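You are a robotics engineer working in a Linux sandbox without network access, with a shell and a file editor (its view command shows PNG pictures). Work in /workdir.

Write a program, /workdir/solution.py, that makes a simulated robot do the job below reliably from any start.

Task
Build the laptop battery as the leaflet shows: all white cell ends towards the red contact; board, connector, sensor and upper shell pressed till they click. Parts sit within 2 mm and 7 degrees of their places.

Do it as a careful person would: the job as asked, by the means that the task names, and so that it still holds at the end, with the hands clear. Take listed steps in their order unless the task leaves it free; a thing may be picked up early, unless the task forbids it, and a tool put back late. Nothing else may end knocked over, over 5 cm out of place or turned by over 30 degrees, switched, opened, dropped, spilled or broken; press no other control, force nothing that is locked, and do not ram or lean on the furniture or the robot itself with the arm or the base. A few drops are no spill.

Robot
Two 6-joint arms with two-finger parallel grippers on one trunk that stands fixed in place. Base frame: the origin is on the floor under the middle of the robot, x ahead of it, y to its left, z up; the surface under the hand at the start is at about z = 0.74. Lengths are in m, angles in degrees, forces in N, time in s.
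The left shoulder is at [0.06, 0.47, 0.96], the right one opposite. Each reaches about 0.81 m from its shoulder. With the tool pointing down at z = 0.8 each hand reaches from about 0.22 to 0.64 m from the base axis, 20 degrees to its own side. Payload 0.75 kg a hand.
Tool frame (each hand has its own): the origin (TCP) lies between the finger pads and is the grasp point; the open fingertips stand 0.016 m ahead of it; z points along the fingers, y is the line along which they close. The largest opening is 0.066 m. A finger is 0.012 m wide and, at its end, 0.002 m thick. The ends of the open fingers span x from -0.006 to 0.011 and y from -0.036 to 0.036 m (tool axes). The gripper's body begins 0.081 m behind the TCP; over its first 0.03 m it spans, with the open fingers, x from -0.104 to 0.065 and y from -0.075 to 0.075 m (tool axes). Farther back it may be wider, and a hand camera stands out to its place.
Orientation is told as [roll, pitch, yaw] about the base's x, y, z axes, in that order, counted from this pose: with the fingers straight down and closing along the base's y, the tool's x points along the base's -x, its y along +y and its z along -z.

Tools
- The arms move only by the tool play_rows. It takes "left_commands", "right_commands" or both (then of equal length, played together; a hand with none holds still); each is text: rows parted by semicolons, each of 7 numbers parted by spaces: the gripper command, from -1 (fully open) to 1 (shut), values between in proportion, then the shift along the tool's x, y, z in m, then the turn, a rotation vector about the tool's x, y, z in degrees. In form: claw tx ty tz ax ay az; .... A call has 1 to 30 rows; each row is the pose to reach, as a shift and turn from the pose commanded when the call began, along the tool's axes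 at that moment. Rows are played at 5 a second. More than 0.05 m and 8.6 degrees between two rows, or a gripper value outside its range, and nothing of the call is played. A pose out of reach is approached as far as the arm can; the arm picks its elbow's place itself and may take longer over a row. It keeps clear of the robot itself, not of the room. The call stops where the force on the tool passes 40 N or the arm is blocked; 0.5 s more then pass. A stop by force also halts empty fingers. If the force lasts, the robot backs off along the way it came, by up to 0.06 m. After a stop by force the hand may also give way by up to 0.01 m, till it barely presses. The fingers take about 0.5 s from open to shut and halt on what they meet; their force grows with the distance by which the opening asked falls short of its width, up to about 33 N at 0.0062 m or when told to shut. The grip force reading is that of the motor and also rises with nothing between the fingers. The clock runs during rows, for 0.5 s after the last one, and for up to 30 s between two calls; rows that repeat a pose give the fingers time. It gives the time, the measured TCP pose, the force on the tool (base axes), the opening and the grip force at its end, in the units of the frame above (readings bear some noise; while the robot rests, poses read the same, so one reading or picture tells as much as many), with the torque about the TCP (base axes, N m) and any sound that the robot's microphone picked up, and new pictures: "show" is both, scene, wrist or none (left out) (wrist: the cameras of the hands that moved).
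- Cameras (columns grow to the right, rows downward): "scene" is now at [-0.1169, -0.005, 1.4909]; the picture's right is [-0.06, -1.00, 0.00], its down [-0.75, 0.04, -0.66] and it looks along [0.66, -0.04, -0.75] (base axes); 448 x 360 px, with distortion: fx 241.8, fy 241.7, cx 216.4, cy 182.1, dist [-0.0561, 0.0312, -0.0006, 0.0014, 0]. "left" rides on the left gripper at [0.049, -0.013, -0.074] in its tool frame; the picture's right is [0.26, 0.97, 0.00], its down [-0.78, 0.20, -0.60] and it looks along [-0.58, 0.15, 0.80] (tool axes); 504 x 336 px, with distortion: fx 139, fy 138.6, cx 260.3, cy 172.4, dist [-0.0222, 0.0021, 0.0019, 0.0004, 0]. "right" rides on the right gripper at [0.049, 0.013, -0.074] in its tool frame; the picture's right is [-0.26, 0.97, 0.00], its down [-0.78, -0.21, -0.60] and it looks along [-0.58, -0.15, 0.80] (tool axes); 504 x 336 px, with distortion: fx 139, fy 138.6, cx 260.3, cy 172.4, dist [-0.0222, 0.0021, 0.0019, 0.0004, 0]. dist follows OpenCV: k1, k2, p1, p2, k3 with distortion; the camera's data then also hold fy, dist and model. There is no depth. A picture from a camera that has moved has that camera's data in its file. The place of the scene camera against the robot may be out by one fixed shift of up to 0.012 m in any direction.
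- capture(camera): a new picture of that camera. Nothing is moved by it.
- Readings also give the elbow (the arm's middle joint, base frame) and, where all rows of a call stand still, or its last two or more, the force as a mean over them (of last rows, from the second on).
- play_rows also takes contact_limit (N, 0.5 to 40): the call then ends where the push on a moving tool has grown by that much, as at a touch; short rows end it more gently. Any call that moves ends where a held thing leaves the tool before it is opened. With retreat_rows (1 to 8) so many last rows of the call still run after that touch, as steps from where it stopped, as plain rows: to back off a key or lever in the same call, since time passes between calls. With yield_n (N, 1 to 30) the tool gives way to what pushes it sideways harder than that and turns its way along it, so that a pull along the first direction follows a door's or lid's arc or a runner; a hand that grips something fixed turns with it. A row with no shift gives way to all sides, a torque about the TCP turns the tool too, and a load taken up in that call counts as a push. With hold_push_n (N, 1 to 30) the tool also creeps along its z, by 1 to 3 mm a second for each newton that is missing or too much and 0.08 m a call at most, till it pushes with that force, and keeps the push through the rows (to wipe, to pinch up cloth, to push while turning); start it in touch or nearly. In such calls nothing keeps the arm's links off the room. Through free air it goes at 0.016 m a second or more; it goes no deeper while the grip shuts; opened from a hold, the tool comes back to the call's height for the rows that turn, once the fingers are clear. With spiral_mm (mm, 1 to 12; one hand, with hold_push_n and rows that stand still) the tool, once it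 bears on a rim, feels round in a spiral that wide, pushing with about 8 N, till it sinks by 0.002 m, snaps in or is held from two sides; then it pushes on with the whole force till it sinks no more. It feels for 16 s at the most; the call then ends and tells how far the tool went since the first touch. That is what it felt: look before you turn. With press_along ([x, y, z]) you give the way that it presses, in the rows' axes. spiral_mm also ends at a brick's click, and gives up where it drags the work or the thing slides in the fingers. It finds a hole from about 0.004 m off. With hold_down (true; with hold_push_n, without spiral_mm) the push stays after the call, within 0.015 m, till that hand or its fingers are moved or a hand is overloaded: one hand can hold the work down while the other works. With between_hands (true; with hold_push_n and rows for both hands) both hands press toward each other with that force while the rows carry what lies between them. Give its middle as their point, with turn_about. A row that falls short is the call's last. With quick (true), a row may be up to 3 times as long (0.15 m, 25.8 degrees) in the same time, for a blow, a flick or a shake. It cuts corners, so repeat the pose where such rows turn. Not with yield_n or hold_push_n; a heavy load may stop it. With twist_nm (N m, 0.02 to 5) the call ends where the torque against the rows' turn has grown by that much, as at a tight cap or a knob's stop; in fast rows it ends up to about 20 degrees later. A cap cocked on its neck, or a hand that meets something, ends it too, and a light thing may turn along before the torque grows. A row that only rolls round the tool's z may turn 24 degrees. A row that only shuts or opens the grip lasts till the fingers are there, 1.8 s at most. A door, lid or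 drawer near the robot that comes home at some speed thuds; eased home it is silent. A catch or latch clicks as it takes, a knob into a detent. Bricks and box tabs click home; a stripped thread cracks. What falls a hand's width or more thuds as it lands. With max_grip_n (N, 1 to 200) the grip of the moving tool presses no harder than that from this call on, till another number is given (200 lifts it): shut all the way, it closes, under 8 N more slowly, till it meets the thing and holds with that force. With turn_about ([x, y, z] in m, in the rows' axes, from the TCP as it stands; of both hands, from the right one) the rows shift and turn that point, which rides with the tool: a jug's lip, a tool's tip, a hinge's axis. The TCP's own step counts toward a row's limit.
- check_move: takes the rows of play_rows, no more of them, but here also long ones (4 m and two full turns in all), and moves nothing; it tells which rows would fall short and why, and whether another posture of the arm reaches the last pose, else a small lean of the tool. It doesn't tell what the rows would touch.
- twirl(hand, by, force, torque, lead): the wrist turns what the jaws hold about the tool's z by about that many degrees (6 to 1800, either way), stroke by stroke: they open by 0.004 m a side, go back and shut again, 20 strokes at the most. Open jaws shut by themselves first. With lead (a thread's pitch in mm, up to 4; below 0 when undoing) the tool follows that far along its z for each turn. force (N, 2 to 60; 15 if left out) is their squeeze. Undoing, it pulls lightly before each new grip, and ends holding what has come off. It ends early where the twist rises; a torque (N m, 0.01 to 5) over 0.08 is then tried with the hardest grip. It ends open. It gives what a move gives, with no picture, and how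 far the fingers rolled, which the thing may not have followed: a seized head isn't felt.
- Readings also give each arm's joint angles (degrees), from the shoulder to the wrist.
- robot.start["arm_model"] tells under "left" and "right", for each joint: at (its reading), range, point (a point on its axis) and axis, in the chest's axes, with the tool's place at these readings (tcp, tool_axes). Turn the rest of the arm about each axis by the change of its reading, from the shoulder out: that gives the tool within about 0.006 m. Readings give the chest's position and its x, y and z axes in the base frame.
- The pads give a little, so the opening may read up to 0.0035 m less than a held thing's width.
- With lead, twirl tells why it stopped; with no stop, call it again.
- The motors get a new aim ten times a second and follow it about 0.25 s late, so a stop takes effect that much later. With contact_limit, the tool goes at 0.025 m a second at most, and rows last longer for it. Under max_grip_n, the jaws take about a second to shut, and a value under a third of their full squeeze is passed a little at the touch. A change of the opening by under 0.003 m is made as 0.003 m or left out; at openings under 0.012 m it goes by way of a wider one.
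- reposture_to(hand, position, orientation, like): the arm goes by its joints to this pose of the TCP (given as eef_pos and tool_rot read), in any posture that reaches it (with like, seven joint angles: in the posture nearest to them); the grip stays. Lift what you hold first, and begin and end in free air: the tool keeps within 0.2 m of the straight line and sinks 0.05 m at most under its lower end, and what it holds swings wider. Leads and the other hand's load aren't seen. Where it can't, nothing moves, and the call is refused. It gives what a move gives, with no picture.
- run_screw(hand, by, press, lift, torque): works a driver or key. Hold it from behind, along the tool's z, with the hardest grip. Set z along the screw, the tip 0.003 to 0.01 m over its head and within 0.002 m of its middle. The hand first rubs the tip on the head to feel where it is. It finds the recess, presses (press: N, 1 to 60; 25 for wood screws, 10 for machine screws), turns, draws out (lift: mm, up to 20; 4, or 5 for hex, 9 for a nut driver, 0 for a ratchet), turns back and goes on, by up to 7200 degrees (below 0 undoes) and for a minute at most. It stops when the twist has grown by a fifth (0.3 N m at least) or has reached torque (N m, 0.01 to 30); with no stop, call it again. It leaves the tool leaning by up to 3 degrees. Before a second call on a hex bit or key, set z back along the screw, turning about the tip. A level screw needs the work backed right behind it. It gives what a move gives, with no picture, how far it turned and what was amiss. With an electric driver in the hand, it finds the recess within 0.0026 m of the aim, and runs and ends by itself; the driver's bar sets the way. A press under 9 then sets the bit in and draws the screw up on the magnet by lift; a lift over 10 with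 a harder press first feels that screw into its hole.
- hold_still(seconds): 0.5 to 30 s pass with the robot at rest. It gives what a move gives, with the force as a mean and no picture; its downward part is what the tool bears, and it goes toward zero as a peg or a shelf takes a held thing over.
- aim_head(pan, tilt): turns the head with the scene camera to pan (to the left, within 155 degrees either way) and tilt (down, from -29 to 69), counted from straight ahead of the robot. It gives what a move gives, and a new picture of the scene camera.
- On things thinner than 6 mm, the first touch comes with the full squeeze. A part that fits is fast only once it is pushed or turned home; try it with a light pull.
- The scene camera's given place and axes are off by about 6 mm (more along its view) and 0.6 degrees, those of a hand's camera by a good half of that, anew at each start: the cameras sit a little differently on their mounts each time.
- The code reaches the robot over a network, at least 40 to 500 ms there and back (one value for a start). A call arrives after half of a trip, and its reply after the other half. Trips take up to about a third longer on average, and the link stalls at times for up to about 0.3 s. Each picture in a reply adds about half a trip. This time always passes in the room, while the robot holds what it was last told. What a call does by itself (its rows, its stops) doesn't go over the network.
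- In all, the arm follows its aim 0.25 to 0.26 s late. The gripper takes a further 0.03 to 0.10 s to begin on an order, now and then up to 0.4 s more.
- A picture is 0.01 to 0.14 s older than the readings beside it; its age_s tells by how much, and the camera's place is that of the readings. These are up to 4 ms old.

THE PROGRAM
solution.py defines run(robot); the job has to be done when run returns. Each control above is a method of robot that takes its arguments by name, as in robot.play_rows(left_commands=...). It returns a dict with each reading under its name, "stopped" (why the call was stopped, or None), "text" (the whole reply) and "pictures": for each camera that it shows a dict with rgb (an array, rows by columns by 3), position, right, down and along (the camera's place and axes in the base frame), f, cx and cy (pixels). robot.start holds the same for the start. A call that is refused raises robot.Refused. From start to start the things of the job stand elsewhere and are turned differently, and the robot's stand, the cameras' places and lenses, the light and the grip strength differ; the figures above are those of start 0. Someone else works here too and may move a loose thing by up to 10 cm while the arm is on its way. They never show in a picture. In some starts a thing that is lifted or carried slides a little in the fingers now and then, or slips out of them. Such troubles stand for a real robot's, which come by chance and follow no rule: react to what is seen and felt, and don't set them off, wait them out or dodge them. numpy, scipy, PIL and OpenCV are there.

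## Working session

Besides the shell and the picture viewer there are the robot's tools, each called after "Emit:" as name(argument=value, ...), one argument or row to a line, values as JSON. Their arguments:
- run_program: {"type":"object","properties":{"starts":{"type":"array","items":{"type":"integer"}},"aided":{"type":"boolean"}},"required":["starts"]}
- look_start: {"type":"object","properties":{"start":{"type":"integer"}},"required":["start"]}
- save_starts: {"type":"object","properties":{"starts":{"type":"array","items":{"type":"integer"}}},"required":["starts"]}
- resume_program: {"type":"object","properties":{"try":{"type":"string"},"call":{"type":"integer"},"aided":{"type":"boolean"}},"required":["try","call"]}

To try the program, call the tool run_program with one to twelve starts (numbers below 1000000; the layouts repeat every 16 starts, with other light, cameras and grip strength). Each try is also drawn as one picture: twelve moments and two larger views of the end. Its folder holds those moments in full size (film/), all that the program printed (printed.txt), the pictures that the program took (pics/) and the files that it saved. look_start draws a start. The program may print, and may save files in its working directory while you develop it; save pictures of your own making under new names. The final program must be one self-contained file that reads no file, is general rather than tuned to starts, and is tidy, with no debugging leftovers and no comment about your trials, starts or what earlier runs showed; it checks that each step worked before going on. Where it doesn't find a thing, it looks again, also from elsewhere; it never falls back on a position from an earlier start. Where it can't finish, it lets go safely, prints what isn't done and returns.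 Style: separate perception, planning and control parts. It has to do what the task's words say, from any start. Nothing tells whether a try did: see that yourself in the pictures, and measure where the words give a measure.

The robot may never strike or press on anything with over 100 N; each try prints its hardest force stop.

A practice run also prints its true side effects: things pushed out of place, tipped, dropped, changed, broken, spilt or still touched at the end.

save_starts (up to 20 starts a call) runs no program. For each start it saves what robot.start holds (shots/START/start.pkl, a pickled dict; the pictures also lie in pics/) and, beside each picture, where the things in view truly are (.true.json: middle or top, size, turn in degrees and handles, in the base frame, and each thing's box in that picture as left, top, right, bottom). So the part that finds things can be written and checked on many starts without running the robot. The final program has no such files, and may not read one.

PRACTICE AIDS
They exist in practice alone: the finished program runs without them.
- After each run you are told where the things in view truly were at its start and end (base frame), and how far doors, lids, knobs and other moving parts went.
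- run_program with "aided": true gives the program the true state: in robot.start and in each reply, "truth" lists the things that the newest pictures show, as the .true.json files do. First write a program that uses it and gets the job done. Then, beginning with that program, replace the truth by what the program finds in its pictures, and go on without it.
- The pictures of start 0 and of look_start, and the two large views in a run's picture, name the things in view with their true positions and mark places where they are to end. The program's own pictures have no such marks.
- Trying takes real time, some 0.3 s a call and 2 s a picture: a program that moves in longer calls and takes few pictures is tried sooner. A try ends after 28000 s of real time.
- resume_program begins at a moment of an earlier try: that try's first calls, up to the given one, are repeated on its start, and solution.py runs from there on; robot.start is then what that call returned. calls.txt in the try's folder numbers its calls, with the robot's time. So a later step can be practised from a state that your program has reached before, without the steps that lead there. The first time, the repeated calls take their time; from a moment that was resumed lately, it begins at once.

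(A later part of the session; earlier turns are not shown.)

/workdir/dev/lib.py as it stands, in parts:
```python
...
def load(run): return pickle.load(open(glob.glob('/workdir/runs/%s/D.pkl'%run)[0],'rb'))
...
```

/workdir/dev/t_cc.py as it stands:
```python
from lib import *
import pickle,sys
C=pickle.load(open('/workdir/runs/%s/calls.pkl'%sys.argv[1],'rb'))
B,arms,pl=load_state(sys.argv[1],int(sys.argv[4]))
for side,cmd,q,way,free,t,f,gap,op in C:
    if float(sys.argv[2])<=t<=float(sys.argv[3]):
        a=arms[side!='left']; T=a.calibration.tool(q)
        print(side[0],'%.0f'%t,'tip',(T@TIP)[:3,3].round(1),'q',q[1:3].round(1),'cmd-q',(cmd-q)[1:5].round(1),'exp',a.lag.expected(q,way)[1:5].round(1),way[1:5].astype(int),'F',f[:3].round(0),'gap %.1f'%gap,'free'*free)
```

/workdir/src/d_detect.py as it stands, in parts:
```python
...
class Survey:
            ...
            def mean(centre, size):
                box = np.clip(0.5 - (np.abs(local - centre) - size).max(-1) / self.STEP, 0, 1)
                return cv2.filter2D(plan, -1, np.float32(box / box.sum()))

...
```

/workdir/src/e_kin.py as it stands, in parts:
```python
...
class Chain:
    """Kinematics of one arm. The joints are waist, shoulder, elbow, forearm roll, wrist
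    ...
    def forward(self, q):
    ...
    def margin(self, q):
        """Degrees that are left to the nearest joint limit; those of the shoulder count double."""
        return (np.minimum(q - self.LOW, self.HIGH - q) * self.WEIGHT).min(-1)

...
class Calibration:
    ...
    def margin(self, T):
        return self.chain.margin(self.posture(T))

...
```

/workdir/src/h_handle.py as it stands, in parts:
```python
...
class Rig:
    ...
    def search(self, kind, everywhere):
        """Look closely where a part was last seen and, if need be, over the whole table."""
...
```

```bash
cd /workdir && cat > dev/elbowstat.py <<'E'
from lib import *
import re
rows=[]
for d in sorted(glob.glob('/workdir/runs/02[0-9]*')):
    if not os.path.exists(d+'/calls.pkl'): continue
    C=pickle.load(open(d+'/calls.pkl','rb')); ts=np.array([c[5] for c in C]); step=-1; cur=None
    for l in open(d+'/log.txt'):
        m=re.search(r'=== STEP (\d+)',l); t=int(re.match(r'\[(\d+) (\d+)',l).group(2))
        if m:
            if cur: cur['dur']=t-cur['t0']; cur['done']=1
            step=int(m.group(1)); cur=dict(run=d[14:],step=step,hov=0,elbow=None,t0=None,dur=np.nan,done=0,press=0); rows.append(cur); cur['t0']=t
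        if cur and '] hover' in l:
            cur['hov']+=1
            if cur['elbow'] is None:
                c=C[np.argmin(abs(ts-t))]; cur['elbow']=c[2][2]; cur['sh']=c[2][1]; cur['t0']=t; cur['lean']=np.degrees(np.arccos(-Chain((0,0,0)).forward(c[2])[2,2]))
        if cur and '] press 6' in l: cur['press']+=1
for name,steps in ('contacts',(0,1,2,3)),('board',(4,)),('conn',(5,)),('sensor',(6,)),('cells',range(7,13)):
    R=[r for r in rows if r['step'] in steps and r['elbow']]
    print(name)
    for lo,hi in (20,36),(36,42),(42,50),(50,60),(60,75),(75,150):
        S=[r for r in R if lo<=r['elbow']<hi]
        if S: print('  ',lo,hi,'n',len(S),'hov %.2f'%np.mean([r['hov'] for r in S]),'>1: %.2f'%np.mean([r['hov']>1 for r in S]),'press %.2f'%np.mean([r['press'] for r in S]),'dur %.0f'%np.nanmean([r['dur'] for r in S]),'lean %.0f'%np.mean([r['lean'] for r in S]),'undone',sum(1-r['done'] for r in S))
E
dev/py dev/elbowstat.py
```

```text
contacts
   42 50 n 4 hov 1.75 >1: 0.50 press 0.00 dur 27 lean 19 undone 0
   50 60 n 74 hov 1.70 >1: 0.23 press 0.00 dur 28 lean 19 undone 0
   60 75 n 143 hov 1.26 >1: 0.16 press 0.00 dur 20 lean 11 undone 0
   75 150 n 82 hov 1.13 >1: 0.12 press 0.00 dur 18 lean 10 undone 0
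board
   36 42 n 8 hov 1.38 >1: 0.25 press 1.12 dur 36 lean 10 undone 1
   42 50 n 12 hov 1.17 >1: 0.08 press 1.08 dur 35 lean 9 undone 0
   50 60 n 25 hov 1.24 >1: 0.12 press 1.08 dur 38 lean 9 undone 0
   60 75 n 18 hov 1.44 >1: 0.33 press 1.33 dur 45 lean 6 undone 0
   75 150 n 9 hov 1.11 >1: 0.11 press 1.00 dur 33 lean 6 undone 0
conn
   20 36 n 1 hov 1.00 >1: 0.00 press 1.00 dur 22 lean 10 undone 0
   42 50 n 4 hov 7.50 >1: 0.75 press 4.25 dur 166 lean 30 undone 2
   50 60 n 35 hov 3.09 >1: 0.34 press 1.57 dur 62 lean 23 undone 5
   60 75 n 21 hov 1.81 >1: 0.43 press 1.67 dur 40 lean 11 undone 3
   75 150 n 10 hov 1.30 >1: 0.20 press 1.00 dur 28 lean 13 undone 0
sensor
   42 50 n 5 hov 1.20 >1: 0.20 press 1.00 dur 31 lean 10 undone 0
   50 60 n 13 hov 1.62 >1: 0.31 press 1.62 dur 34 lean 26 undone 2
   60 75 n 28 hov 1.46 >1: 0.29 press 1.32 dur 43 lean 23 undone 0
   75 150 n 15 hov 1.73 >1: 0.40 press 1.00 dur 33 lean 14 undone 0
cells
   36 42 n 1 hov 1.00 >1: 0.00 press 0.00 dur 38 lean 26 undone 0
   42 50 n 17 hov 1.18 >1: 0.18 press 0.06 dur 26 lean 20 undone 0
   50 60 n 80 hov 1.77 >1: 0.04 press 0.06 dur 17 lean 19 undone 1
   60 75 n 165 hov 1.04 >1: 0.03 press 0.01 dur 16 lean 13 undone 0
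   75 150 n 87 hov 1.03 >1: 0.03 press 0.01 dur 15 lean 10 undone 0
```

```bash
cd /workdir && sed -i "s/'exp',a.lag.expected(q,way)\[1:5\].round(1),//" dev/t_cc.py; dev/py dev/t_cc.py 027_start203 776 797 5;  dev/py dev/t_cc.py 027_start203 1291 1308 6
```

```text
r 776 tip [520.4 -13.6 762.7] q [65.  41.2] cmd-q [-0.3 -0.4 -0.4 -0.1] [ 1 -1 -1  1] F [-16. -12.   7.] gap 5.3 
r 778 tip [520.1 -15.7 762.1] q [62.  50.2] cmd-q [-1.8 -0.2  0.1  0. ] [-1  1  1 -1] F [16. 14. -4.] gap 5.3 
r 779 tip [520.5 -13.8 762.2] q [65.2 40.8] cmd-q [-0.3 -0.1 -0.7 -0.2] [ 1 -1 -1  1] F [-16. -10.   8.] gap 5.3 
r 781 tip [520.4 -13.1 762.9] q [66.6 37. ] cmd-q [ 0.2 -1.6 -0.6  0.5] [ 1 -1 -1  1] F [-18. -14.   7.] gap 5.3 
r 782 tip [520.7 -12.5 761.4] q [67.  36.2] cmd-q [ 0.4 -0.  -0.7 -0.2] [ 1  1 -1 -1] F [ 3.  1. 10.] gap 5.3 
r 785 tip [520.5 -12.5 761.6] q [67.1 36. ] cmd-q [-1.4 -0.5  0.1 -0.3] [0 0 0 0] F [-9. -6. -1.] gap 5.3 
r 786 tip [520.4 -12.1 762.4] q [67.2 35.8] cmd-q [-1.5 -0.2 -0.2 -0.5] [0 0 0 0] F [-3. -3. -2.] gap 11.3 free
r 788 tip [523.2   1.  772.9] q [70.4 27.4] cmd-q [-0.6 -0.4 -0.2 -0.3] [ 1 -1 -1  1] F [-17. -15.   3.] gap 11.3 
r 789 tip [521.9  -0.7 767.5] q [70.1 29. ] cmd-q [-0.3 -1.1 -0.3  0.1] [ 1  1 -1 -1] F [6. 5. 2.] gap 11.3 
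r 790 tip [521.3  -0.3 767. ] q [70.3 28.7] cmd-q [-0.5 -1.5 -0.1  0.3] [ 1 -1 -1  1] F [4. 3. 0.] gap 11.3 
r 792 tip [521.4   0.3 769.2] q [70.6 27.7] cmd-q [-0.8 -0.4 -0.  -0.5] [ 1 -1 -1  1] F [-13. -12.   2.] gap 5.3 free
r 793 tip [518.3  -0.8 768.1] q [70.4 27.7] cmd-q [-0.6  0.1 -0.4  0.1] [ 1  1 -1  1] F [-10.  -8.   1.] gap 5.3 
r 794 tip [518.2  -1.  767.8] q [70.  28.6] cmd-q [-0.2 -0.5 -1.   0.8] [ 1  1 -1  1] F [16. 14.  5.] gap 5.3 
r 795 tip [517.1  -1.  768.3] q [70.3 27.5] cmd-q [-0.5  0.7 -0.6  0.1] [ 1  1 -1  1] F [-11.  -7.   4.] gap 5.5 
r 797 tip [516.6  -1.4 767.7] q [69.9 28.4] cmd-q [-0.1  0.1 -0.7  0.7] [ 1  1 -1  1] F [16. 16.  5.] gap 5.5 
r 1292 tip [519.2 -37.8 756.4] q [59.9 52.7] cmd-q [ 0.2  0.  -0.9  0.5] [ 1 -1 -1  1] F [-11.  -1.   6.] gap 5.3 
r 1294 tip [519.9 -36.8 754.1] q [65.2 39.5] cmd-q [-0.6 -0.3 -0.2 -0.2] [ 1 -1 -1  1] F [-16. -13.   5.] gap 5.3 
r 1295 tip [520.3 -36.8 753.8] q [64.9 40.1] cmd-q [ 0.1  0.1 -0.3  0.1] [ 1  1 -1 -1] F [-14. -10.   9.] gap 5.3 
r 1297 tip [520.3 -36.6 755.3] q [65.1 39.5] cmd-q [-1.4 -0.1  0.2 -0.6] [0 0 0 0] F [-11.  -8.  -0.] gap 5.3 
r 1298 tip [520.6 -36.6 755.4] q [65.  39.6] cmd-q [-1.4 -0.1  0.2 -0.6] [0 0 0 0] F [-4. -3. -0.] gap 11.3 free
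r 1300 tip [523.7 -33.8 764.8] q [65.3 37.3] cmd-q [-2.6  0.7  0.2 -0.9] [-1 -1 -1  1] F [-3. -3. -5.] gap 11.3 
r 1301 tip [523.4 -34.5 763.2] q [64.9 38.4] cmd-q [-2.2  0.4  0.6 -0.3] [-1  1  1 -1] F [20. 16. -3.] gap 11.3 
r 1302 tip [523.4 -34.5 763.2] q [64.8 38.5] cmd-q [-2.2  0.2  0.5 -0.2] [-1  1  1 -1] F [18. 15. -3.] gap 11.3 
r 1304 tip [522.7 -33.5 763.7] q [64.8 38.5] cmd-q [-2.2  0.3  0.4 -0.2] [-1  1  1 -1] F [13. 10. -4.] gap 0.0 free
r 1305 tip [522.8 -36.3 762. ] q [64.9 38.3] cmd-q [ 0.4  0.5 -0.4  0.1] [ 1  1 -1  1] F [-10.  -8.  12.] gap 0.0 
r 1306 tip [522.7 -36.3 761.8] q [65.3 37.5] cmd-q [ 0.3  1.4 -0.6 -0.4] [ 1  1 -1  1] F [-9. -8. 14.] gap 0.0 
r 1307 tip [522.7 -36.5 761.6] q [65.2 37.6] cmd-q [ 0.7  1.5 -0.7 -0.4] [ 1  1 -1 -1] F [ 8.  6. 16.] gap 0.0 
```

```bash
cd /workdir && sed -n '/^\[672 1327/,$p' runs/027_start203/log.txt | grep -v "pins\|window\|creep\|offered" | cut -c1-150 | awk 'NR<=75'
```

```text
[672 1327] STOPPED stopped in row 2 (right hand): the force on the tool passed its limit at 40 N (the readings are from after the stop); the commanded
[672 1327] TROUBLE the right arm was stopped
[697 1397] found heat sensor (0.42,502,-315,743) (0.38,522,-38,751) (0.06,502,-315,743) (0.02,498,-50,760) (-0.01,498,-50,754)
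[697 1397] plan heat sensor 11.3 (right,False) (left,False) (right,True) [502.5 -315.0 743.0]
[704 1415]  fit 248 lying heat sensor agr 0.28 len 98 [1.7 0.4 -1.1 2.7 -3.1 -11.7] share 0.16 [-5.3 -25.2 0.0 -22.8]
[704 1415]  fit 249 lying heat sensor agr 0.26 len 100 [1.1 1.1 -0.1 0.2 -0.1 -11.9] share 0.15 [-1.7 -26.4 0.0 -26.4]
[704 1415] plan heat sensor 11.3 (right,False) (left,False) (right,True) [503.6 -313.9 742.9]
[711 1425]  fit 250 lying heat sensor agr 0.32 len 108 [0.9 -3.3 -3.2 5.5 -1.9 -9.8] share 0.27 [0.0 -2.8 -51.6 -51.5]
[711 1425]  fit 251 lying heat sensor agr 0.28 len 115 [-0.5 -0.1 -0.1 0.1 -0.1 -5.2] share 0.23 [0.0 -2.4 -51.3 -51.4]
[715 1430]  fit 252 lying heat sensor agr 0.27 len 233 [0.0 -0.4 -0.1 0.2 -0.2 -0.8] share 0.06 [0.0 -10.2 -84.0 -84.2]
[715 1430]  fit 253 lying heat sensor agr 0.27 len 234 [-0.1 -0.4 0.0 0.1 -0.1 -0.7] share 0.06 [0.0 -7.4 -84.5 -84.5]
[722 1439] at the grasp right [-0.9 -2.8 -5.0]
[722 1439] TROUBLE the fingers do not get to the heat sensor
[724 1443] plan heat sensor 11.3 (right,False) (left,False) (right,True) [503.0 -314.4 743.0]
[732 1457]  fit 254 lying heat sensor agr 0.19 len 94 [0.0 0.2 -2.0 0.2 0.4 0.3] share -0.23 [0.0 -2.5 -90.1 -87.5]
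[732 1457]    truth lying err [-16.9 -278.2 -12.0] tool [239.9 103.0 98.3] start off 279.1 tilt 0 
[732 1457]  fit 255 lying heat sensor agr 0.19 len 95 [1.2 0.2 -0.0 0.0 -0.1 1.3] share -0.14 [0.0 -5.5 -91.8 -92.0]
[732 1457]    truth lying err [-15.8 -278.2 -10.0] tool [240.9 101.9 96.6] start off 279.1 tilt 0 
[732 1457] TROUBLE the heat sensor is not where it was seen
[756 1524] found heat sensor (0.07,525,-38,751) (0.01,498,-50,760) (0.01,525,-38,745) (-0.02,498,-50,754) (-1,282,-45,747)
[777 1589] found heat sensor (0.2,525,-35,751) (0.17,505,-315,743) (0.02,498,-50,760) (-0.01,498,-50,754) (-0.07,525,-35,745)
[777 1589] plan heat sensor 8.9 (right,False) (right,False) [525.0 -35.0 751.0]
[783 1605]  fit 256 lying heat sensor agr 0.24 len 85 [-3.5 0.3 -3.1 3.1 1.1 -6.0] share 0.44 [-8.4 -16.6 -8.6 0.0]
[783 1605]    truth lying err [1.5 1.3 -5.0] tool [-0.2 -0.0 5.4] start off 5.5 tilt 0 
[783 1605] plan heat sensor inf None [521.5 -34.7 748.0]
[783 1605] pull right [538.8 -34.4 769.4] [0.4 0.2 -0.9] [-84.6 -24.2 -0.0]
[789 1618]  fit 257 lying heat sensor agr 0.32 len 84 [-0.8 -0.3 0.1 1.0 1.1 -19.2] share 0.64 [0.0 -15.0 -13.0 -24.3]
[789 1618]    truth lying err [0.7 1.1 -5.0] tool [0.6 -1.0 5.0] start off 5.4 tilt 0 
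[789 1618] plan heat sensor inf None [520.7 -34.9 748.0]
[789 1618] pull right [536.9 -37.6 769.7] [0.4 0.2 -0.9] [-86.9 -13.7 -0.0]
[795 1632]  fit 258 lying heat sensor agr 0.39 len 78 [0.0 -0.4 -0.0 2.1 0.5 -9.6] share 0.62 [0.0 -14.5 -17.1 -24.4]
[795 1632]    truth lying err [0.8 0.7 -5.0] tool [0.2 -1.1 5.0] start off 5.1 tilt 0 
[802 1645] pulled [-25.4 -8.6 -40.8]
[806 1651]  fit 259 lying heat sensor agr 0.02 len 94 [-18.1 -7.2 1.2 0.6 1.5 4.3] share -5.11 [0.0 -5.0 -6.1 -21.6]
[806 1651]    truth lying err [-97.4 -19.7 -7.1] tool [12.3 -90.3 -40.1] start off 80.7 tilt 5 UNSEEN
[806 1651]  fit 260 lying heat sensor agr 0.02 len 83 [-22.2 -6.9 0.1 0.1 0.0 1.4] share -5.83 [0.0 -7.7 -10.4 -23.6]
[806 1651]    truth lying err [-101.5 -19.3 -8.9] tool [13.8 -94.6 -40.3] start off 80.8 tilt 5 UNSEEN
[806 1651]  fit 261 lying heat sensor agr 0.01 len 100 [-4.9 -0.3 0.0 -0.0 0.1 4.7] share -11.05 [0.0 -16.0 -19.1 -24.5]
[806 1651]    truth lying err [-95.4 -16.1 -14.0] tool [14.5 -91.0 -32.6] start off 92.9 tilt 5 UNSEEN
[806 1651]  fit 262 lying heat sensor agr 0.01 len 140 [-2.7 -3.7 0.1 -0.0 -0.0 -4.0] share -30.53 [0.0 -15.6 -20.8 -26.1]
[806 1651]    truth lying err [-70.8 -12.8 -13.9] tool [9.7 -69.5 -21.3] start off 70.1 tilt 5 UNSEEN
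[806 1651] TROUBLE the heat sensor is not where it was seen
[809 1659] real 2071 cpu 183
```

```bash
cd /workdir && cat >> dev/elbowstat.py <<'E'
for r in rows:
    if r['step']==5 and r['run'][:3]>='025' and r['elbow']: print(r['run'],int(r['run'][9:])%16,'elbow %.0f lean %.0f'%(r['elbow'],r['lean']),'hov',r['hov'],'press',r['press'],'dur',r['dur'])
E
dev/py dev/elbowstat.py | grep start; grep -h "regripped" runs/02[67]*/log.txt | sed 's/.*regripped//' | tr '\n' ';' | cut -c1-2500
```

```text
025_start147 3 elbow 55 lean 20 hov 3 press 1 dur nan
025_start148 4 elbow 71 lean 9 hov 5 press 2 dur nan
025_start149 5 elbow 58 lean 9 hov 8 press 7 dur nan
025_start150 6 elbow 54 lean 9 hov 5 press 1 dur nan
025_start151 7 elbow 63 lean 44 hov 3 press 3 dur nan
025_start161 1 elbow 56 lean 20 hov 4 press 5 dur nan
026_start152 8 elbow 71 lean 7 hov 1 press 5 dur 141
026_start153 9 elbow 59 lean 12 hov 1 press 1 dur 30
026_start154 10 elbow 49 lean 33 hov 1 press 1 dur nan
026_start156 12 elbow 75 lean 13 hov 1 press 1 dur 29
026_start157 13 elbow 73 lean 10 hov 1 press 1 dur 44
026_start158 14 elbow 60 lean 10 hov 1 press 1 dur 19
026_start159 15 elbow 53 lean 20 hov 1 press 0 dur 38
026_start160 0 elbow 67 lean 10 hov 2 press 1 dur 64
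026_start164 4 elbow 69 lean 9 hov 2 press 1 dur 56
026_start178 2 elbow 79 lean 11 hov 1 press 1 dur 37
026_start187 11 elbow 53 lean 39 hov 1 press 1 dur 30
027_start165 5 elbow 49 lean 34 hov 6 press 6 dur 273
027_start166 6 elbow 55 lean 10 hov 1 press 1 dur 32
027_start167 7 elbow 60 lean 41 hov 1 press 1 dur 19
027_start168 8 elbow 69 lean 6 hov 1 press 1 dur 35
027_start169 9 elbow 56 lean 12 hov 5 press 1 dur 111
027_start170 10 elbow 52 lean 41 hov 1 press 1 dur 24
027_start172 12 elbow 74 lean 11 hov 2 press 1 dur 53
027_start173 13 elbow 74 lean 10 hov 1 press 1 dur 26
027_start179 3 elbow 52 lean 17 hov 13 press 1 dur 448
027_start180 4 elbow 72 lean 8 hov 1 press 1 dur 23
027_start194 2 elbow 78 lean 12 hov 1 press 1 dur 36
027_start203 11 elbow 52 lean 37 hov 4 press 5 dur 293
 gap 5.5 [-0.1 0.2 0.2]; gap 5.5 [-0.3 0.3 -1.3]; gap 5.3 [-0.5 1.9 2.0]; gap 5.3 [-0.2 -0.1 2.6]; gap 5.2 [0.3 1.6 1.1]; gap 5.2 [-0.2 -0.1 -0.4]; gap 0.0 [-1.5 1.1 -4.3]; gap 5.3 [-0.3 0.3 -2.1]; gap 5.3 [0.4 -0.4 -0.9]; gap 4.0 [-0.4 -0.1 -0.4]; gap 5.2 [1.0 -1.9 -0.2]; gap 0.4 [-0.2 2.4 -2.7]; gap 5.2 [-0.8 -1.0 -0.6]; gap 5.4 [0.9 -0.6 -0.2]; gap 5.4 [0.1 -0.1 -0.6]; gap 4.0 [-0.3 0.4 0.0]; gap 5.3 [0.1 0.7 -1.4]; gap 5.1 [0.3 -0.9 1.3]; gap 4.0 [0.3 -1.3 -1.6]; gap 5.3 [-0.1 -0.4 -2.1]; gap 5.3 [0.0 1.3 0.8]; gap 3.9 [0.2 0.2 -0.7]; gap 5.3 [-0.1 0.2 0.2]; gap 5.3 [0.1 0.6 -0.9]; gap 4.1 [-0.3 0.5 -1.2]; gap 0.0 [-0.9 3.3 -13.4]; gap 5.0 [0.2 0.4 -2.6]; gap 5.3 [0.2 0.5 0.6]; gap 4.0 [-0.3 -1.5 -0.1]; gap 5.3 [-0.4 1.0 -0.8]; gap 5.3 [0.0 0.4 -0.2]; gap 4.1 [-0.7 0.0 -2.8]; gap 5.5 [-0.7 1.2 0.6]; gap 5.3 [0.7 -0.2 1.3]; gap 5.3 [0.2 0.0 -0.1]; gap 5.4 [-0.5 -1.9 -1.6]; gap 4.0 [0.3 -0.1 1.1]; gap 5.4 [-0.8 -0.2 0.4]; gap 5.3 [-0.4 -0.2 0.5]; gap 5.3 [-0.2 1.3 2.0]; gap 4.2 [-0.3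 -0.0 -0.8]; gap 5.3 [-0.3 -0.5 0.1]; gap 5.3 [-0.5 0.6 -1.0]; gap 5.2 [-0.5 -1.1 -0.3]; gap 5.4 [0.6 0.4 -1.5]; gap 5.4 [1.5 -1.0 1.6]; gap 4.2 [-0.1 -0.1 -2.1]; gap 5.3 [1.0 -0.5 1.1]; gap 5.3 [0.4 0.6 -1.9]; gap 5.3 [-1.4 -0.6 -6.8]; gap 5.3 [0.3 0.5 -0.2]; gap 0.0 [-2.1 -1.7 -4.6];
```

```bash
cd /workdir && cat dev/lib.py | head -60; grep -n "regripped gap 0" runs/02[67]*/log.txt; sed -n '/^CONNECTOR\|^SENSOR\|^BOARD/,+6p' src/b_models.py | head -60
```

```text
import glob,pickle,sys,time,os,json
sys.path.insert(0,'/workdir/dev')
for _f in sorted(glob.glob('/workdir/src/[a-z]_*.py')): exec(compile(open(_f).read(),_f,'exec'))
from mont import mont,bgr,zoom
np.set_printoptions(suppress=True,linewidth=200,precision=2)
if 'TABLE_TONE' not in globals(): TABLE_TONE=np.array([125.,132,138])
def overlay(view,bodies,others=(),crop=None,z=4,gamma=0.6,reach=400,col=(0,255,0)):
    o=Outline(view,bodies,others,reach)
    px=o.locate(o.edges(bodies))[0] if len(o.edge) else np.zeros((0,2))
    if crop is None:
        lo=np.maximum(px.min(0)-8,0).astype(int); hi=np.minimum(px.max(0)+8,[view.width,view.height]).astype(int); crop=(*lo,*hi)
    im=bgr({'rgb':view.rgb.clip(0,255).astype(np.uint8)},crop,z,False,gamma)
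    for u,v in (px-crop[:2]+.5)*z:
        if 0<=u<im.shape[1] and 0<=v<im.shape[0]: im[int(v),int(u)]=col
    return im
def load(run): return pickle.load(open(glob.glob('/workdir/runs/%s/D.pkl'%run)[0],'rb'))
def pic(d): return d['o']['pictures'][d['side']]
def trace_fit(*a): pass
def trace_call(*a): pass
def note(*a): pass
def survey(s):
    D=load('012_start%d'%s); views=[]
    for d in D['views']:
        v=View(d['pic']); v.pose,v.tool,v.gap,v.q,v.side=d['pose'],d['tool'],d['gap'],d['q'],d['side']; views.append(v)
    S=View(D['scene']); S.rgb*=table_gain(S,D['shell'])
    for vs in(views[:9],views[9:]):
        g=np.median([table_gain(v,D['shell']) for v in vs[:4]],0)
        for v in vs: v.rgb*=g
    return D,views,S
def truth_pose(t):
    T=shift(np.array(t['centre'])*1000); n=t['name']
    if 'contact' in n: return T@turn(Z,t['yaw'])
    if n in('control board','connector','heat sensor'): return T@turn(Z,t['yaw']+270)@turn(Y,t['tilt'])
    return T@turn(Z,t['yaw']+90)@turn(X,0)
def truth_parts(s):
    names={k.name:k for k in KINDS}; seen={}
    for f in sorted(glob.glob('/workdir/shots/%d/pics/*.true.json'%(s%16))):
        for t in json.load(open(f))['things']:
            if t['name'] in names: seen[tuple(t['centre'])]=(names[t['name']],truth_pose(t))
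    return list(seen.values())

SHELL_AT=lambda s:np.array([448+50*(s%16 in(9,10,11)),[-40,60,-90,60,160,10,110,10,-40,-40,60,60,-40,-40,110,60][s%16],740.])
class FakeArm:
    def __init__(s,side):
        s.side,s.sign=side,1 if side=='left' else -1; s.chain=Chain([60,470*s.sign,960]); s.calibration=Calibration(s.chain); s.opening=66; s.mishaps=[]
        s.q=s.calibration.posture(pointing([300,380*s.sign,1010],-30*s.sign))
    def solids(s): return []
    tool=property(lambda s:s.calibration.tool(s.q))
def describe(T):
    return 'lean %.0f'%np.degrees(np.arccos(-T[2,2]))
def load_state(run,k):
    S=pickle.load(open(glob.glob('/workdir/runs/%s*/st/%d.pkl'%(run,k))[0],'rb')); B=Bench(); B.shell,B.play=S['shell'],S['play']
    B.clutter=Clutter.__new__(Clutter); B.clutter.__dict__.update(S['clutter'])
    for d in S['parts']:
        p=Part(KINDS[d['kind']],d['lying']); p.__dict__.update(d,kind=p.kind); p.place=None if d['place'] is None else p.kind.places[d['place']]; B.parts.append(p)
    arms=[FakeArm('left'),FakeArm('right')]
    arms[1].other,arms[0].other=arms
    for a,d in zip(arms,S['arms']): a.calibration.x,a.calibration.P,a.calibration.q=d['cal']; a.mount=d['mount']
    return B,arms,Planner(B,arms)
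def trace_case(*a): pass
runs/026_start157/log.txt:261:[178 483] regripped gap 0.0 [-1.5 1.1 -4.3]
runs/026_start159/log.txt:289:[190 508] regripped gap 0.4 [-0.2 2.4 -2.7]
runs/027_start165/log.txt:468:[384 699] regripped gap 0.0 [-0.9 3.3 -13.4]
runs/027_start203/log.txt:773:[652 1304] regripped gap 0.0 [-2.1 -1.7 -4.6]
BOARD = Kind("control board", board_shape(), (3.1, 50, 9), [(21.5, 51.0, 0)],
             [Mark(YELLOW, 7, 14, 100, turned(FACE_UP), (0, 0, 2))], twins=[turn(X, 180)], tilt=4.0, catch=1.0)
CONNECTOR = Kind("connector", connector_shape(), (3, 17, 12), [(21.5, -55.05, 0)],
                 [Mark(BLUE, 7, 24, 34, [FACE_UP]), Mark(BLUE, 20, 8, 34, [UPRIGHT])], twins=[turn(X, 180)], catch=4.0)
SENSOR = Kind("heat sensor", sensor_shape(), (3, 8, 9), [(21.5, -91.1, 0)],
              [Mark(ORANGE, 7, 18, 18, turned(FACE_UP, 90)), Mark(ORANGE, 7, 18, 18, turned(FACE_DOWN, 90)[:2] + [UPRIGHT])],
              twins=[turn(X, a) for a in (90, 180, 270)], tilt=17.0, catch=1.0)
```

```bash
cd /workdir && sed -n '/STEP 5/,/STEP 6/p' runs/027_start165/log.txt | grep -v "pins\|window\|creep\|offered\|fit .* shell\|fit .* held\|lying" | cut -c1-130 | awk 'NR>8 && NR<=150' | grep -v "press 1[0246] \|press 8" ; sed -n '/^class Kind/,/^MINUS/p' src/b_models.py
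```

```text
[340 633] at the grasp left [0.2 0.5 -0.0]
[341 635] gap 5.5 of 6.0
[345 642]    truth held err [-0.5 -0.5 -0.3] tool [-0.5 0.2 0.5] start off 1.8 tilt 51 
[345 642] plan connector 2.6 (left,False) [387.5 13.5 853.7]
[346 645]    truth held err [0.1 -0.0 -0.7] tool [-0.3 -0.1 0.6] start off 0.2 tilt 11 
[347 648]    truth held err [0.2 -0.7 -1.3] tool [0.2 -0.3 1.5] start off 1.4 tilt 1 UNSEEN
[350 652] felt toe 8.2 heel 8.5 back 4.0 across -3.0 error -0.7
[353 656]    truth held err [-0.0 -0.4 -0.9] tool [-0.1 -0.0 0.9] start off 0.8 tilt 11 
[357 661] hover toe 12.5 heel 18.5 back 2.9 across -0.4
[358 663] dip toe 8.7 heel 15.0 back 5.2 across 3.8 wanted 2.2
[361 668]    truth held err [0.8 0.4 -0.6] tool [-0.6 -0.8 0.4] start off 0.9 tilt 0 
[365 673] levelling 5 toe 8.4 heel 8.1 back 3.2 across -3.3
[366 674] levelling 8 toe 8.5 heel 7.4 back -0.3 across -4.2
[366 674] felt toe 8.5 heel 7.4 back -0.3 across -4.2 error -1.1
[369 678]    truth held err [0.8 -0.1 -1.6] tool [-0.7 -0.8 1.4] start off 1.8 tilt 11 
[371 681] hover toe 12.6 heel 18.5 back 4.3 across 0.1
[372 683] dip toe 2.2 heel 8.2 back 4.3 across -0.2 wanted 2.2
[373 684] slide toe 3.6 heel 9.5 back -0.5 across 0.1
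[374 685] heel toe 6.1 heel 7.9 back -1.0 across 1.2
[375 687] slide toe 4.7 heel 10.2 back -1.1 across 1.1
[376 688] heel toe 5.0 heel 6.4 back -1.5 across 1.6
[377 689] level toe 5.7 heel 5.7 back -1.4 across 1.2
[378 691]    truth held err [-0.1 1.3 -1.2] tool [-1.6 0.1 0.7] start off 1.8 tilt 3 
[378 691] down toe 3.4 heel 3.7 back -1.2 across 0.6
[378 691] rise 0.0 along -6.4
[384 699] regripped gap 0.0 [-0.9 3.3 -13.4]
[385 700] press 6 reads 6 [-1.5 4.2 -3.9]
[387 702] rise 0.0 along 3.5
[393 709] regripped gap 5.0 [0.2 0.4 -2.6]
[394 710] press 6 reads 12 [0.6 0.2 -3.3]
[400 716] press 18 reads 28 [0.1 4.4 -4.4]
[404 721] review connector [-0.2 0.2 4.9 -0.5 0.2 4.7] True
[413 739] press 6 reads 15 [-1.7 0.0 -0.8]
[419 745] press 18 reads 21 [-3.9 -0.6 -1.0]
[420 746] press 20 reads 23 [-3.8 -0.7 -1.0]
[421 747] press 22 reads 24 [-3.9 -0.6 -0.9]
[422 748] press 24 reads 26 [-4.0 -0.7 -1.0]
[423 749] press 26 reads 28 [-4.0 -0.7 -0.9]
[426 753] review connector [-0.4 -0.3 3.0 0.1 -0.3 2.0] True
[431 760] press 6 reads 18 [-2.0 -0.2 -0.8]
[437 766] press 18 reads 29 [-3.4 -0.6 -0.9]
[438 767] press 20 reads 32 [-3.5 -0.6 -0.9]
[439 768] press 22 reads 32 [-3.5 -0.7 -0.9]
[440 769] press 24 reads 27 [-3.6 -0.8 -0.9]
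[441 770] press 26 reads 33 [-3.7 -0.8 -0.8]
[444 774] review connector [-1.0 -0.0 2.8 0.3 -0.1 1.0] True
[451 784] press 6 reads 11 [-2.1 0.2 -0.4]
[457 789] press 18 reads 26 [-3.0 -0.2 -0.2]
[458 790] press 20 reads 23 [-3.1 -0.2 -0.2]
[459 791] press 22 reads 30 [-3.1 -0.3 -0.3]
[460 792] press 24 reads 28 [-3.2 -0.3 -0.3]
[461 793] press 26 reads 32 [-3.3 -0.4 -0.7]
[464 797] review connector [-1.3 0.7 2.8 0.3 0.5 -0.1] True
[464 797] plan connector 1.3 (right,False) [459.0 -41.4 755.4]
[474 817] at the grasp right [-0.1 -0.2 -0.4]
[475 818] gap 5.3 of 6.0
[478 823]    truth held err [1.1 0.6 0.1] tool [0.6 1.1 -0.1] start off 0.9 tilt 15 
[478 823] plan connector 0.7 (right,False) [464.1 -41.4 792.1]
[479 825]    truth held err [0.8 -0.1 -0.4] tool [-0.1 0.8 0.4] start off 0.8 tilt 14 
[480 828]    truth held err [0.3 0.3 -1.4] tool [-0.1 0.4 1.4] start off 1.5 tilt 3 
[485 834] felt toe 8.7 heel 8.3 back 0.3 across -1.1 error -0.5
[488 838]    truth held err [0.3 -0.1 -2.1] tool [-0.3 0.4 2.1] start off 2.2 tilt 11 
[490 840] hover toe 11.1 heel 17.1 back 3.0 across -0.1
[491 842] dip toe 8.1 heel 13.6 back 2.9 across 1.8 wanted 2.2
[494 847]    truth held err [-0.0 0.1 -0.9] tool [-0.2 -0.0 0.9] start off 0.8 tilt 1 
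[500 855] levelling 5 toe 8.3 heel 8.3 back 2.2 across -3.3
[501 856] levelling 8 toe 8.2 heel 8.6 back 4.3 across -5.1
[501 856] felt toe 8.2 heel 8.6 back 4.3 across -5.1 error -0.7
[504 860]    truth held err [0.7 -0.0 -2.0] tool [-0.2 0.8 2.0] start off 2.2 tilt 9 
[508 864] hover toe 12.5 heel 18.2 back 2.3 across 0.5
[509 866] dip toe 8.8 heel 14.3 back 1.6 across 1.8 wanted 2.2
[512 871]    truth held err [0.0 -0.2 -1.4] tool [-0.6 0.0 1.3] start off 1.5 tilt 0 
[518 879] levelling 5 toe 8.8 heel 9.0 back 3.3 across -2.1
[519 880] levelling 8 toe 8.5 heel 8.8 back 3.9 across -2.9
[519 880] felt toe 8.5 heel 8.8 back 3.9 across -2.9 error -0.4
[522 884]    truth held err [0.5 0.6 -1.7] tool [0.4 0.5 1.8] start off 2.0 tilt 9 
[526 889] hover toe 9.6 heel 15.5 back 3.0 across -1.7
[527 891] dip toe 8.7 heel 14.2 back -0.6 across 1.6 wanted 2.2
[530 896]    truth held err [1.4 1.0 -2.3] tool [0.3 1.5 2.5] start off 2.8 tilt 0 
[534 902] levelling 5 toe 8.7 heel 8.6 back 1.3 across -2.8
[535 903] levelling 8 toe 8.5 heel 8.6 back 2.1 across -3.4
[535 903] felt toe 8.5 heel 8.6 back 2.1 across -3.4 error -0.5
[538 907]    truth held err [0.3 0.2 -1.6] tool [0.1 0.3 1.6] start off 1.7 tilt 9 
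[542 911] hover toe 14.0 heel 19.9 back 3.4 across 0.1
[543 913] dip toe 3.3 heel 9.3 back 5.8 across -0.2 wanted 2.2
[544 915] slide toe 3.1 heel 8.8 back -0.1 across 0.8
[545 916] heel toe 5.1 heel 6.8 back -1.1 across 0.7
[546 917] slide toe 4.3 heel 9.8 back -1.1 across 1.4
[547 918] heel toe 5.4 heel 7.0 back -1.3 across 1.1
[548 920] heel toe 5.4 heel 6.7 back -1.5 across 1.0
[549 921] heel toe 4.8 heel 6.2 back -1.0 across 0.4
[550 922] level toe 5.9 heel 5.7 back -1.1 across -0.0
[551 924]    truth held err [0.7 0.0 -2.7] tool [-0.7 0.7 2.6] start off 2.8 tilt 2 
[551 924] down toe 4.5 heel 4.2 back -1.2 across 0.2
[551 924] rise 0.0 along -0.6
[552 925] press 6 reads 12 [-0.6 -0.4 -0.5]
[555 928] SOUND ['heard: snap']
[559 934] === STEP 6 heat sensor cpu 127
class Kind:
    """A kind of part.
    places: where it goes in the lower shell (x, y, turn).
    marks: how it shows from afar as it is laid out, and how else after a fall.
    alike: turns that change nothing. twins: turns that change only its looks.
    mouth, tilt: how high over its seat it meets its neighbours, and how steeply it is led in.
    catch: how high over its seat it is held up till it is pressed and clicks; 0 if it has no catch.
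    plain: how plainly it shows against the lower shell, and so how far a picture of it there is trusted."""

    def __init__(self, name, shape, half, places, marks, alike=(UPRIGHT,), twins=(),
                 mouth=7.65, tilt=10.0, catch=0.0, base=FLOOR, plain=0.8):
        self.name, self.shape, self.half = name, shape, np.array(half, float)
        self.places = [shift(x, y, base + half[2]) @ turn(Z, angle) for x, y, angle in places]
        self.marks, self.alike, self.twins = marks, np.array(alike), np.array([UPRIGHT, *twins])
        self.mouth, self.tilt, self.catch, self.plain = mouth, tilt, catch, plain
        self.cloud = self.half * np.array(list(itertools.product((-1, 1), np.linspace(-1, 1, 3 + int(half[1] / 8)), (-1, 1))))
        self.solid = Shape().hull(np.concatenate(shape.corners).clip(-self.half, self.half), GREY)

    def height(self, T):
        """How high its middle is over the ground when it is turned so."""
        return self.half[2] if self is CELL else np.abs(T[2, :3]) @ self.half


def contact(name, colour, places, glare=0.0, plain=0.4):
    """Bright things look a little larger than they are, by their glare."""
    shape = Shape().box(*np.outer(np.add((2, 20, 9), glare), (-1, 1)), colour)
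    for k in (-1, 1):
        shape.patch((2 + glare) * k, (-16, 16), (-4.5, 4.5), grey(150))
    marks = Mark(colour, 22, 6, 40, [UPRIGHT]), Mark(colour, 6, 18, 40, [FACE_UP])
    return Kind(name, shape, (2, 20, 9), [(-4.6, y, 90) for y in places], marks, alike=turned(UPRIGHT),
                mouth=RIM - FLOOR, plain=plain)


CHIPS = -32.0, 0.0, 32.0


def board_shape():
    shape = Shape().box((-1, 1), (-50, 50), (-4.4, 9), YELLOW).box((-3.1, 3.1), (-50, 50), (-9, -4.4), grey(68))
    for k, y in itertools.product((-1, 1), CHIPS):
        shape.box((k, 2.55 * k), (y - 6.9, y + 6.9), (-2.2, 6), grey(78))
    return shape


PIN_PITCH = 4.1


def connector_shape():
    shape = Shape().box((-3, 3), (-17, 17), (-12, 12), BLUE)
    for y in PIN_PITCH * np.arange(-3, 4):
        shape.box((-2, 2), (y - 0.8, y + 0.8), (12, 12.02), (200, 180, 130), False)
    return shape


def sensor_shape():
    return Shape().box((-3.3, 3.3), (-8.3, 8.3), (-9.3, 9.3), ORANGE).patch(-3.3, (-5.2, 5.2), (-2.7, 5.9), (190, 185, 180))


def cell_shape():
    return Rod(9, (-32.5, -23.7, 32.5), (WHITE, GREEN)).disc(0, 0.39, grey(160)).disc(-1, 0.84, grey(160))


def lid_shape():
    shape = Shape().box((-28, 28), (-112, 112), (-7.5, 7.5), grey(114))
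    return shape.patch((-20.05, 14.15), (-25.4, 95.15), 7.5, LABEL).patch((17.8, 25.3), (-72.4, -37.7), 7.5, BLACK)


MINUS = contact("minus contact", grey(50), [105], plain=0.2)
```

```bash
cd /workdir && cat > dev/levelstat.py <<'E'
from lib import *
import re
ch=Chain((0,0,0))
for d in sorted(glob.glob('/workdir/runs/02[2-9]*')):
    if not os.path.exists(d+'/calls.pkl'): continue
    C=pickle.load(open(d+'/calls.pkl','rb')); ts=np.array([c[5] for c in C]); step=-1; out=[]; hov=press=0; t0=None
    for l in open(d+'/log.txt'):
        m=re.search(r'=== STEP (\d+)',l); t=int(re.match(r'\[(\d+) (\d+)',l).group(2))
        if m: step=int(m.group(1))
        if step!=int(sys.argv[1]): continue
        if '] felt' in l and not out:
            c=C[np.argmin(abs(ts-t))]; out=[c[0][0],ch.margin(c[2]),c[2][2],np.degrees(np.arccos(-ch.forward(c[2])[2,2]))]; t0=t
        hov+='] hover' in l; press+='] press 6' in l; t1=t
    if out: print('%5.1f'%out[1],d[14:],int(d.split('start')[1])%16,out[0],'elbow %.0f lean %.0f'%tuple(out[2:]),'hov',hov,'press',press,'dur',t1-t0)
E
dev/py dev/levelstat.py 5 | sort -n | head -42
```

```text
  2.3 024_start145 1 l elbow 29 lean 7 hov 18 press 9 dur 545
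  2.5 027_start165 5 l elbow 31 lean 25 hov 6 press 6 dur 282
  5.0 026_start154 10 l elbow 33 lean 23 hov 1 press 1 dur 243
  7.2 025_start147 3 l elbow 34 lean 10 hov 3 press 1 dur 81
  8.3 023_start129 1 l elbow 35 lean 8 hov 1 press 1 dur 33
  8.7 024_start171 11 r elbow 40 lean 28 hov 5 press 1 dur 68
  9.0 024_start143 15 l elbow 36 lean 11 hov 1 press 1 dur 27
  9.1 027_start179 3 l elbow 35 lean 8 hov 13 press 1 dur 457
  9.2 022_start113 1 l elbow 37 lean 9 hov 31 press 3 dur 531
  9.5 023_start155 11 r elbow 41 lean 27 hov 3 press 4 dur 153
  9.7 025_start150 6 l elbow 36 lean 2 hov 5 press 1 dur 169
 10.7 025_start161 1 l elbow 38 lean 11 hov 4 press 5 dur 272
 11.0 023_start119 7 l elbow 41 lean 30 hov 1 press 1 dur 34
 11.0 027_start166 6 l elbow 38 lean 1 hov 1 press 1 dur 43
 11.1 024_start134 6 l elbow 37 lean 1 hov 1 press 1 dur 19
 11.8 027_start170 10 r elbow 44 lean 31 hov 1 press 1 dur 33
 11.8 027_start203 11 r elbow 44 lean 27 hov 4 press 5 dur 303
 12.0 022_start131 3 l elbow 39 lean 10 hov 1 press 1 dur 22
 12.2 026_start159 15 r elbow 40 lean 11 hov 1 press 0 dur 49
 12.8 022_start138 10 r elbow 45 lean 29 hov 1 press 1 dur 46
 13.6 026_start187 11 r elbow 46 lean 29 hov 1 press 1 dur 40
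 15.7 027_start167 7 l elbow 47 lean 32 hov 1 press 1 dur 24
 15.8 024_start135 7 r elbow 42 lean 3 hov 3 press 6 dur 189
 16.0 022_start117 5 l elbow 47 lean 35 hov 2 press 0 dur 39
 16.4 025_start149 5 r elbow 42 lean 1 hov 8 press 7 dur 325
 17.8 024_start142 14 l elbow 44 lean 1 hov 1 press 1 dur 27
 18.2 023_start126 14 l elbow 45 lean 1 hov 1 press 1 dur 37
 18.8 024_start133 5 r elbow 45 lean 2 hov 1 press 1 dur 40
 18.8 026_start158 14 l elbow 45 lean 1 hov 1 press 1 dur 25
 18.9 025_start151 7 l elbow 50 lean 34 hov 3 press 3 dur 116
 19.1 022_start137 9 r elbow 46 lean 4 hov 1 press 0 dur 24
 19.3 027_start169 9 r elbow 46 lean 2 hov 5 press 1 dur 119
 21.1 026_start153 9 r elbow 47 lean 4 hov 1 press 1 dur 41
 25.7 023_start127 15 r elbow 55 lean 20 hov 1 press 1 dur 30
 31.6 026_start160 0 r elbow 58 lean 1 hov 2 press 1 dur 74
 32.0 024_start144 0 r elbow 58 lean 1 hov 2 press 1 dur 34
 32.7 025_start148 4 l elbow 59 lean 4 hov 5 press 2 dur 128
 32.8 023_start132 4 l elbow 58 lean 3 hov 1 press 1 dur 22
 32.8 027_start168 8 r elbow 59 lean 5 hov 1 press 1 dur 44
 33.4 022_start116 4 l elbow 59 lean 3 hov 5 press 7 dur 513
 33.7 026_start164 4 l elbow 60 lean 3 hov 2 press 1 dur 65
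 34.0 023_start124 12 r elbow 60 lean 3 hov 1 press 1 dur 25
```

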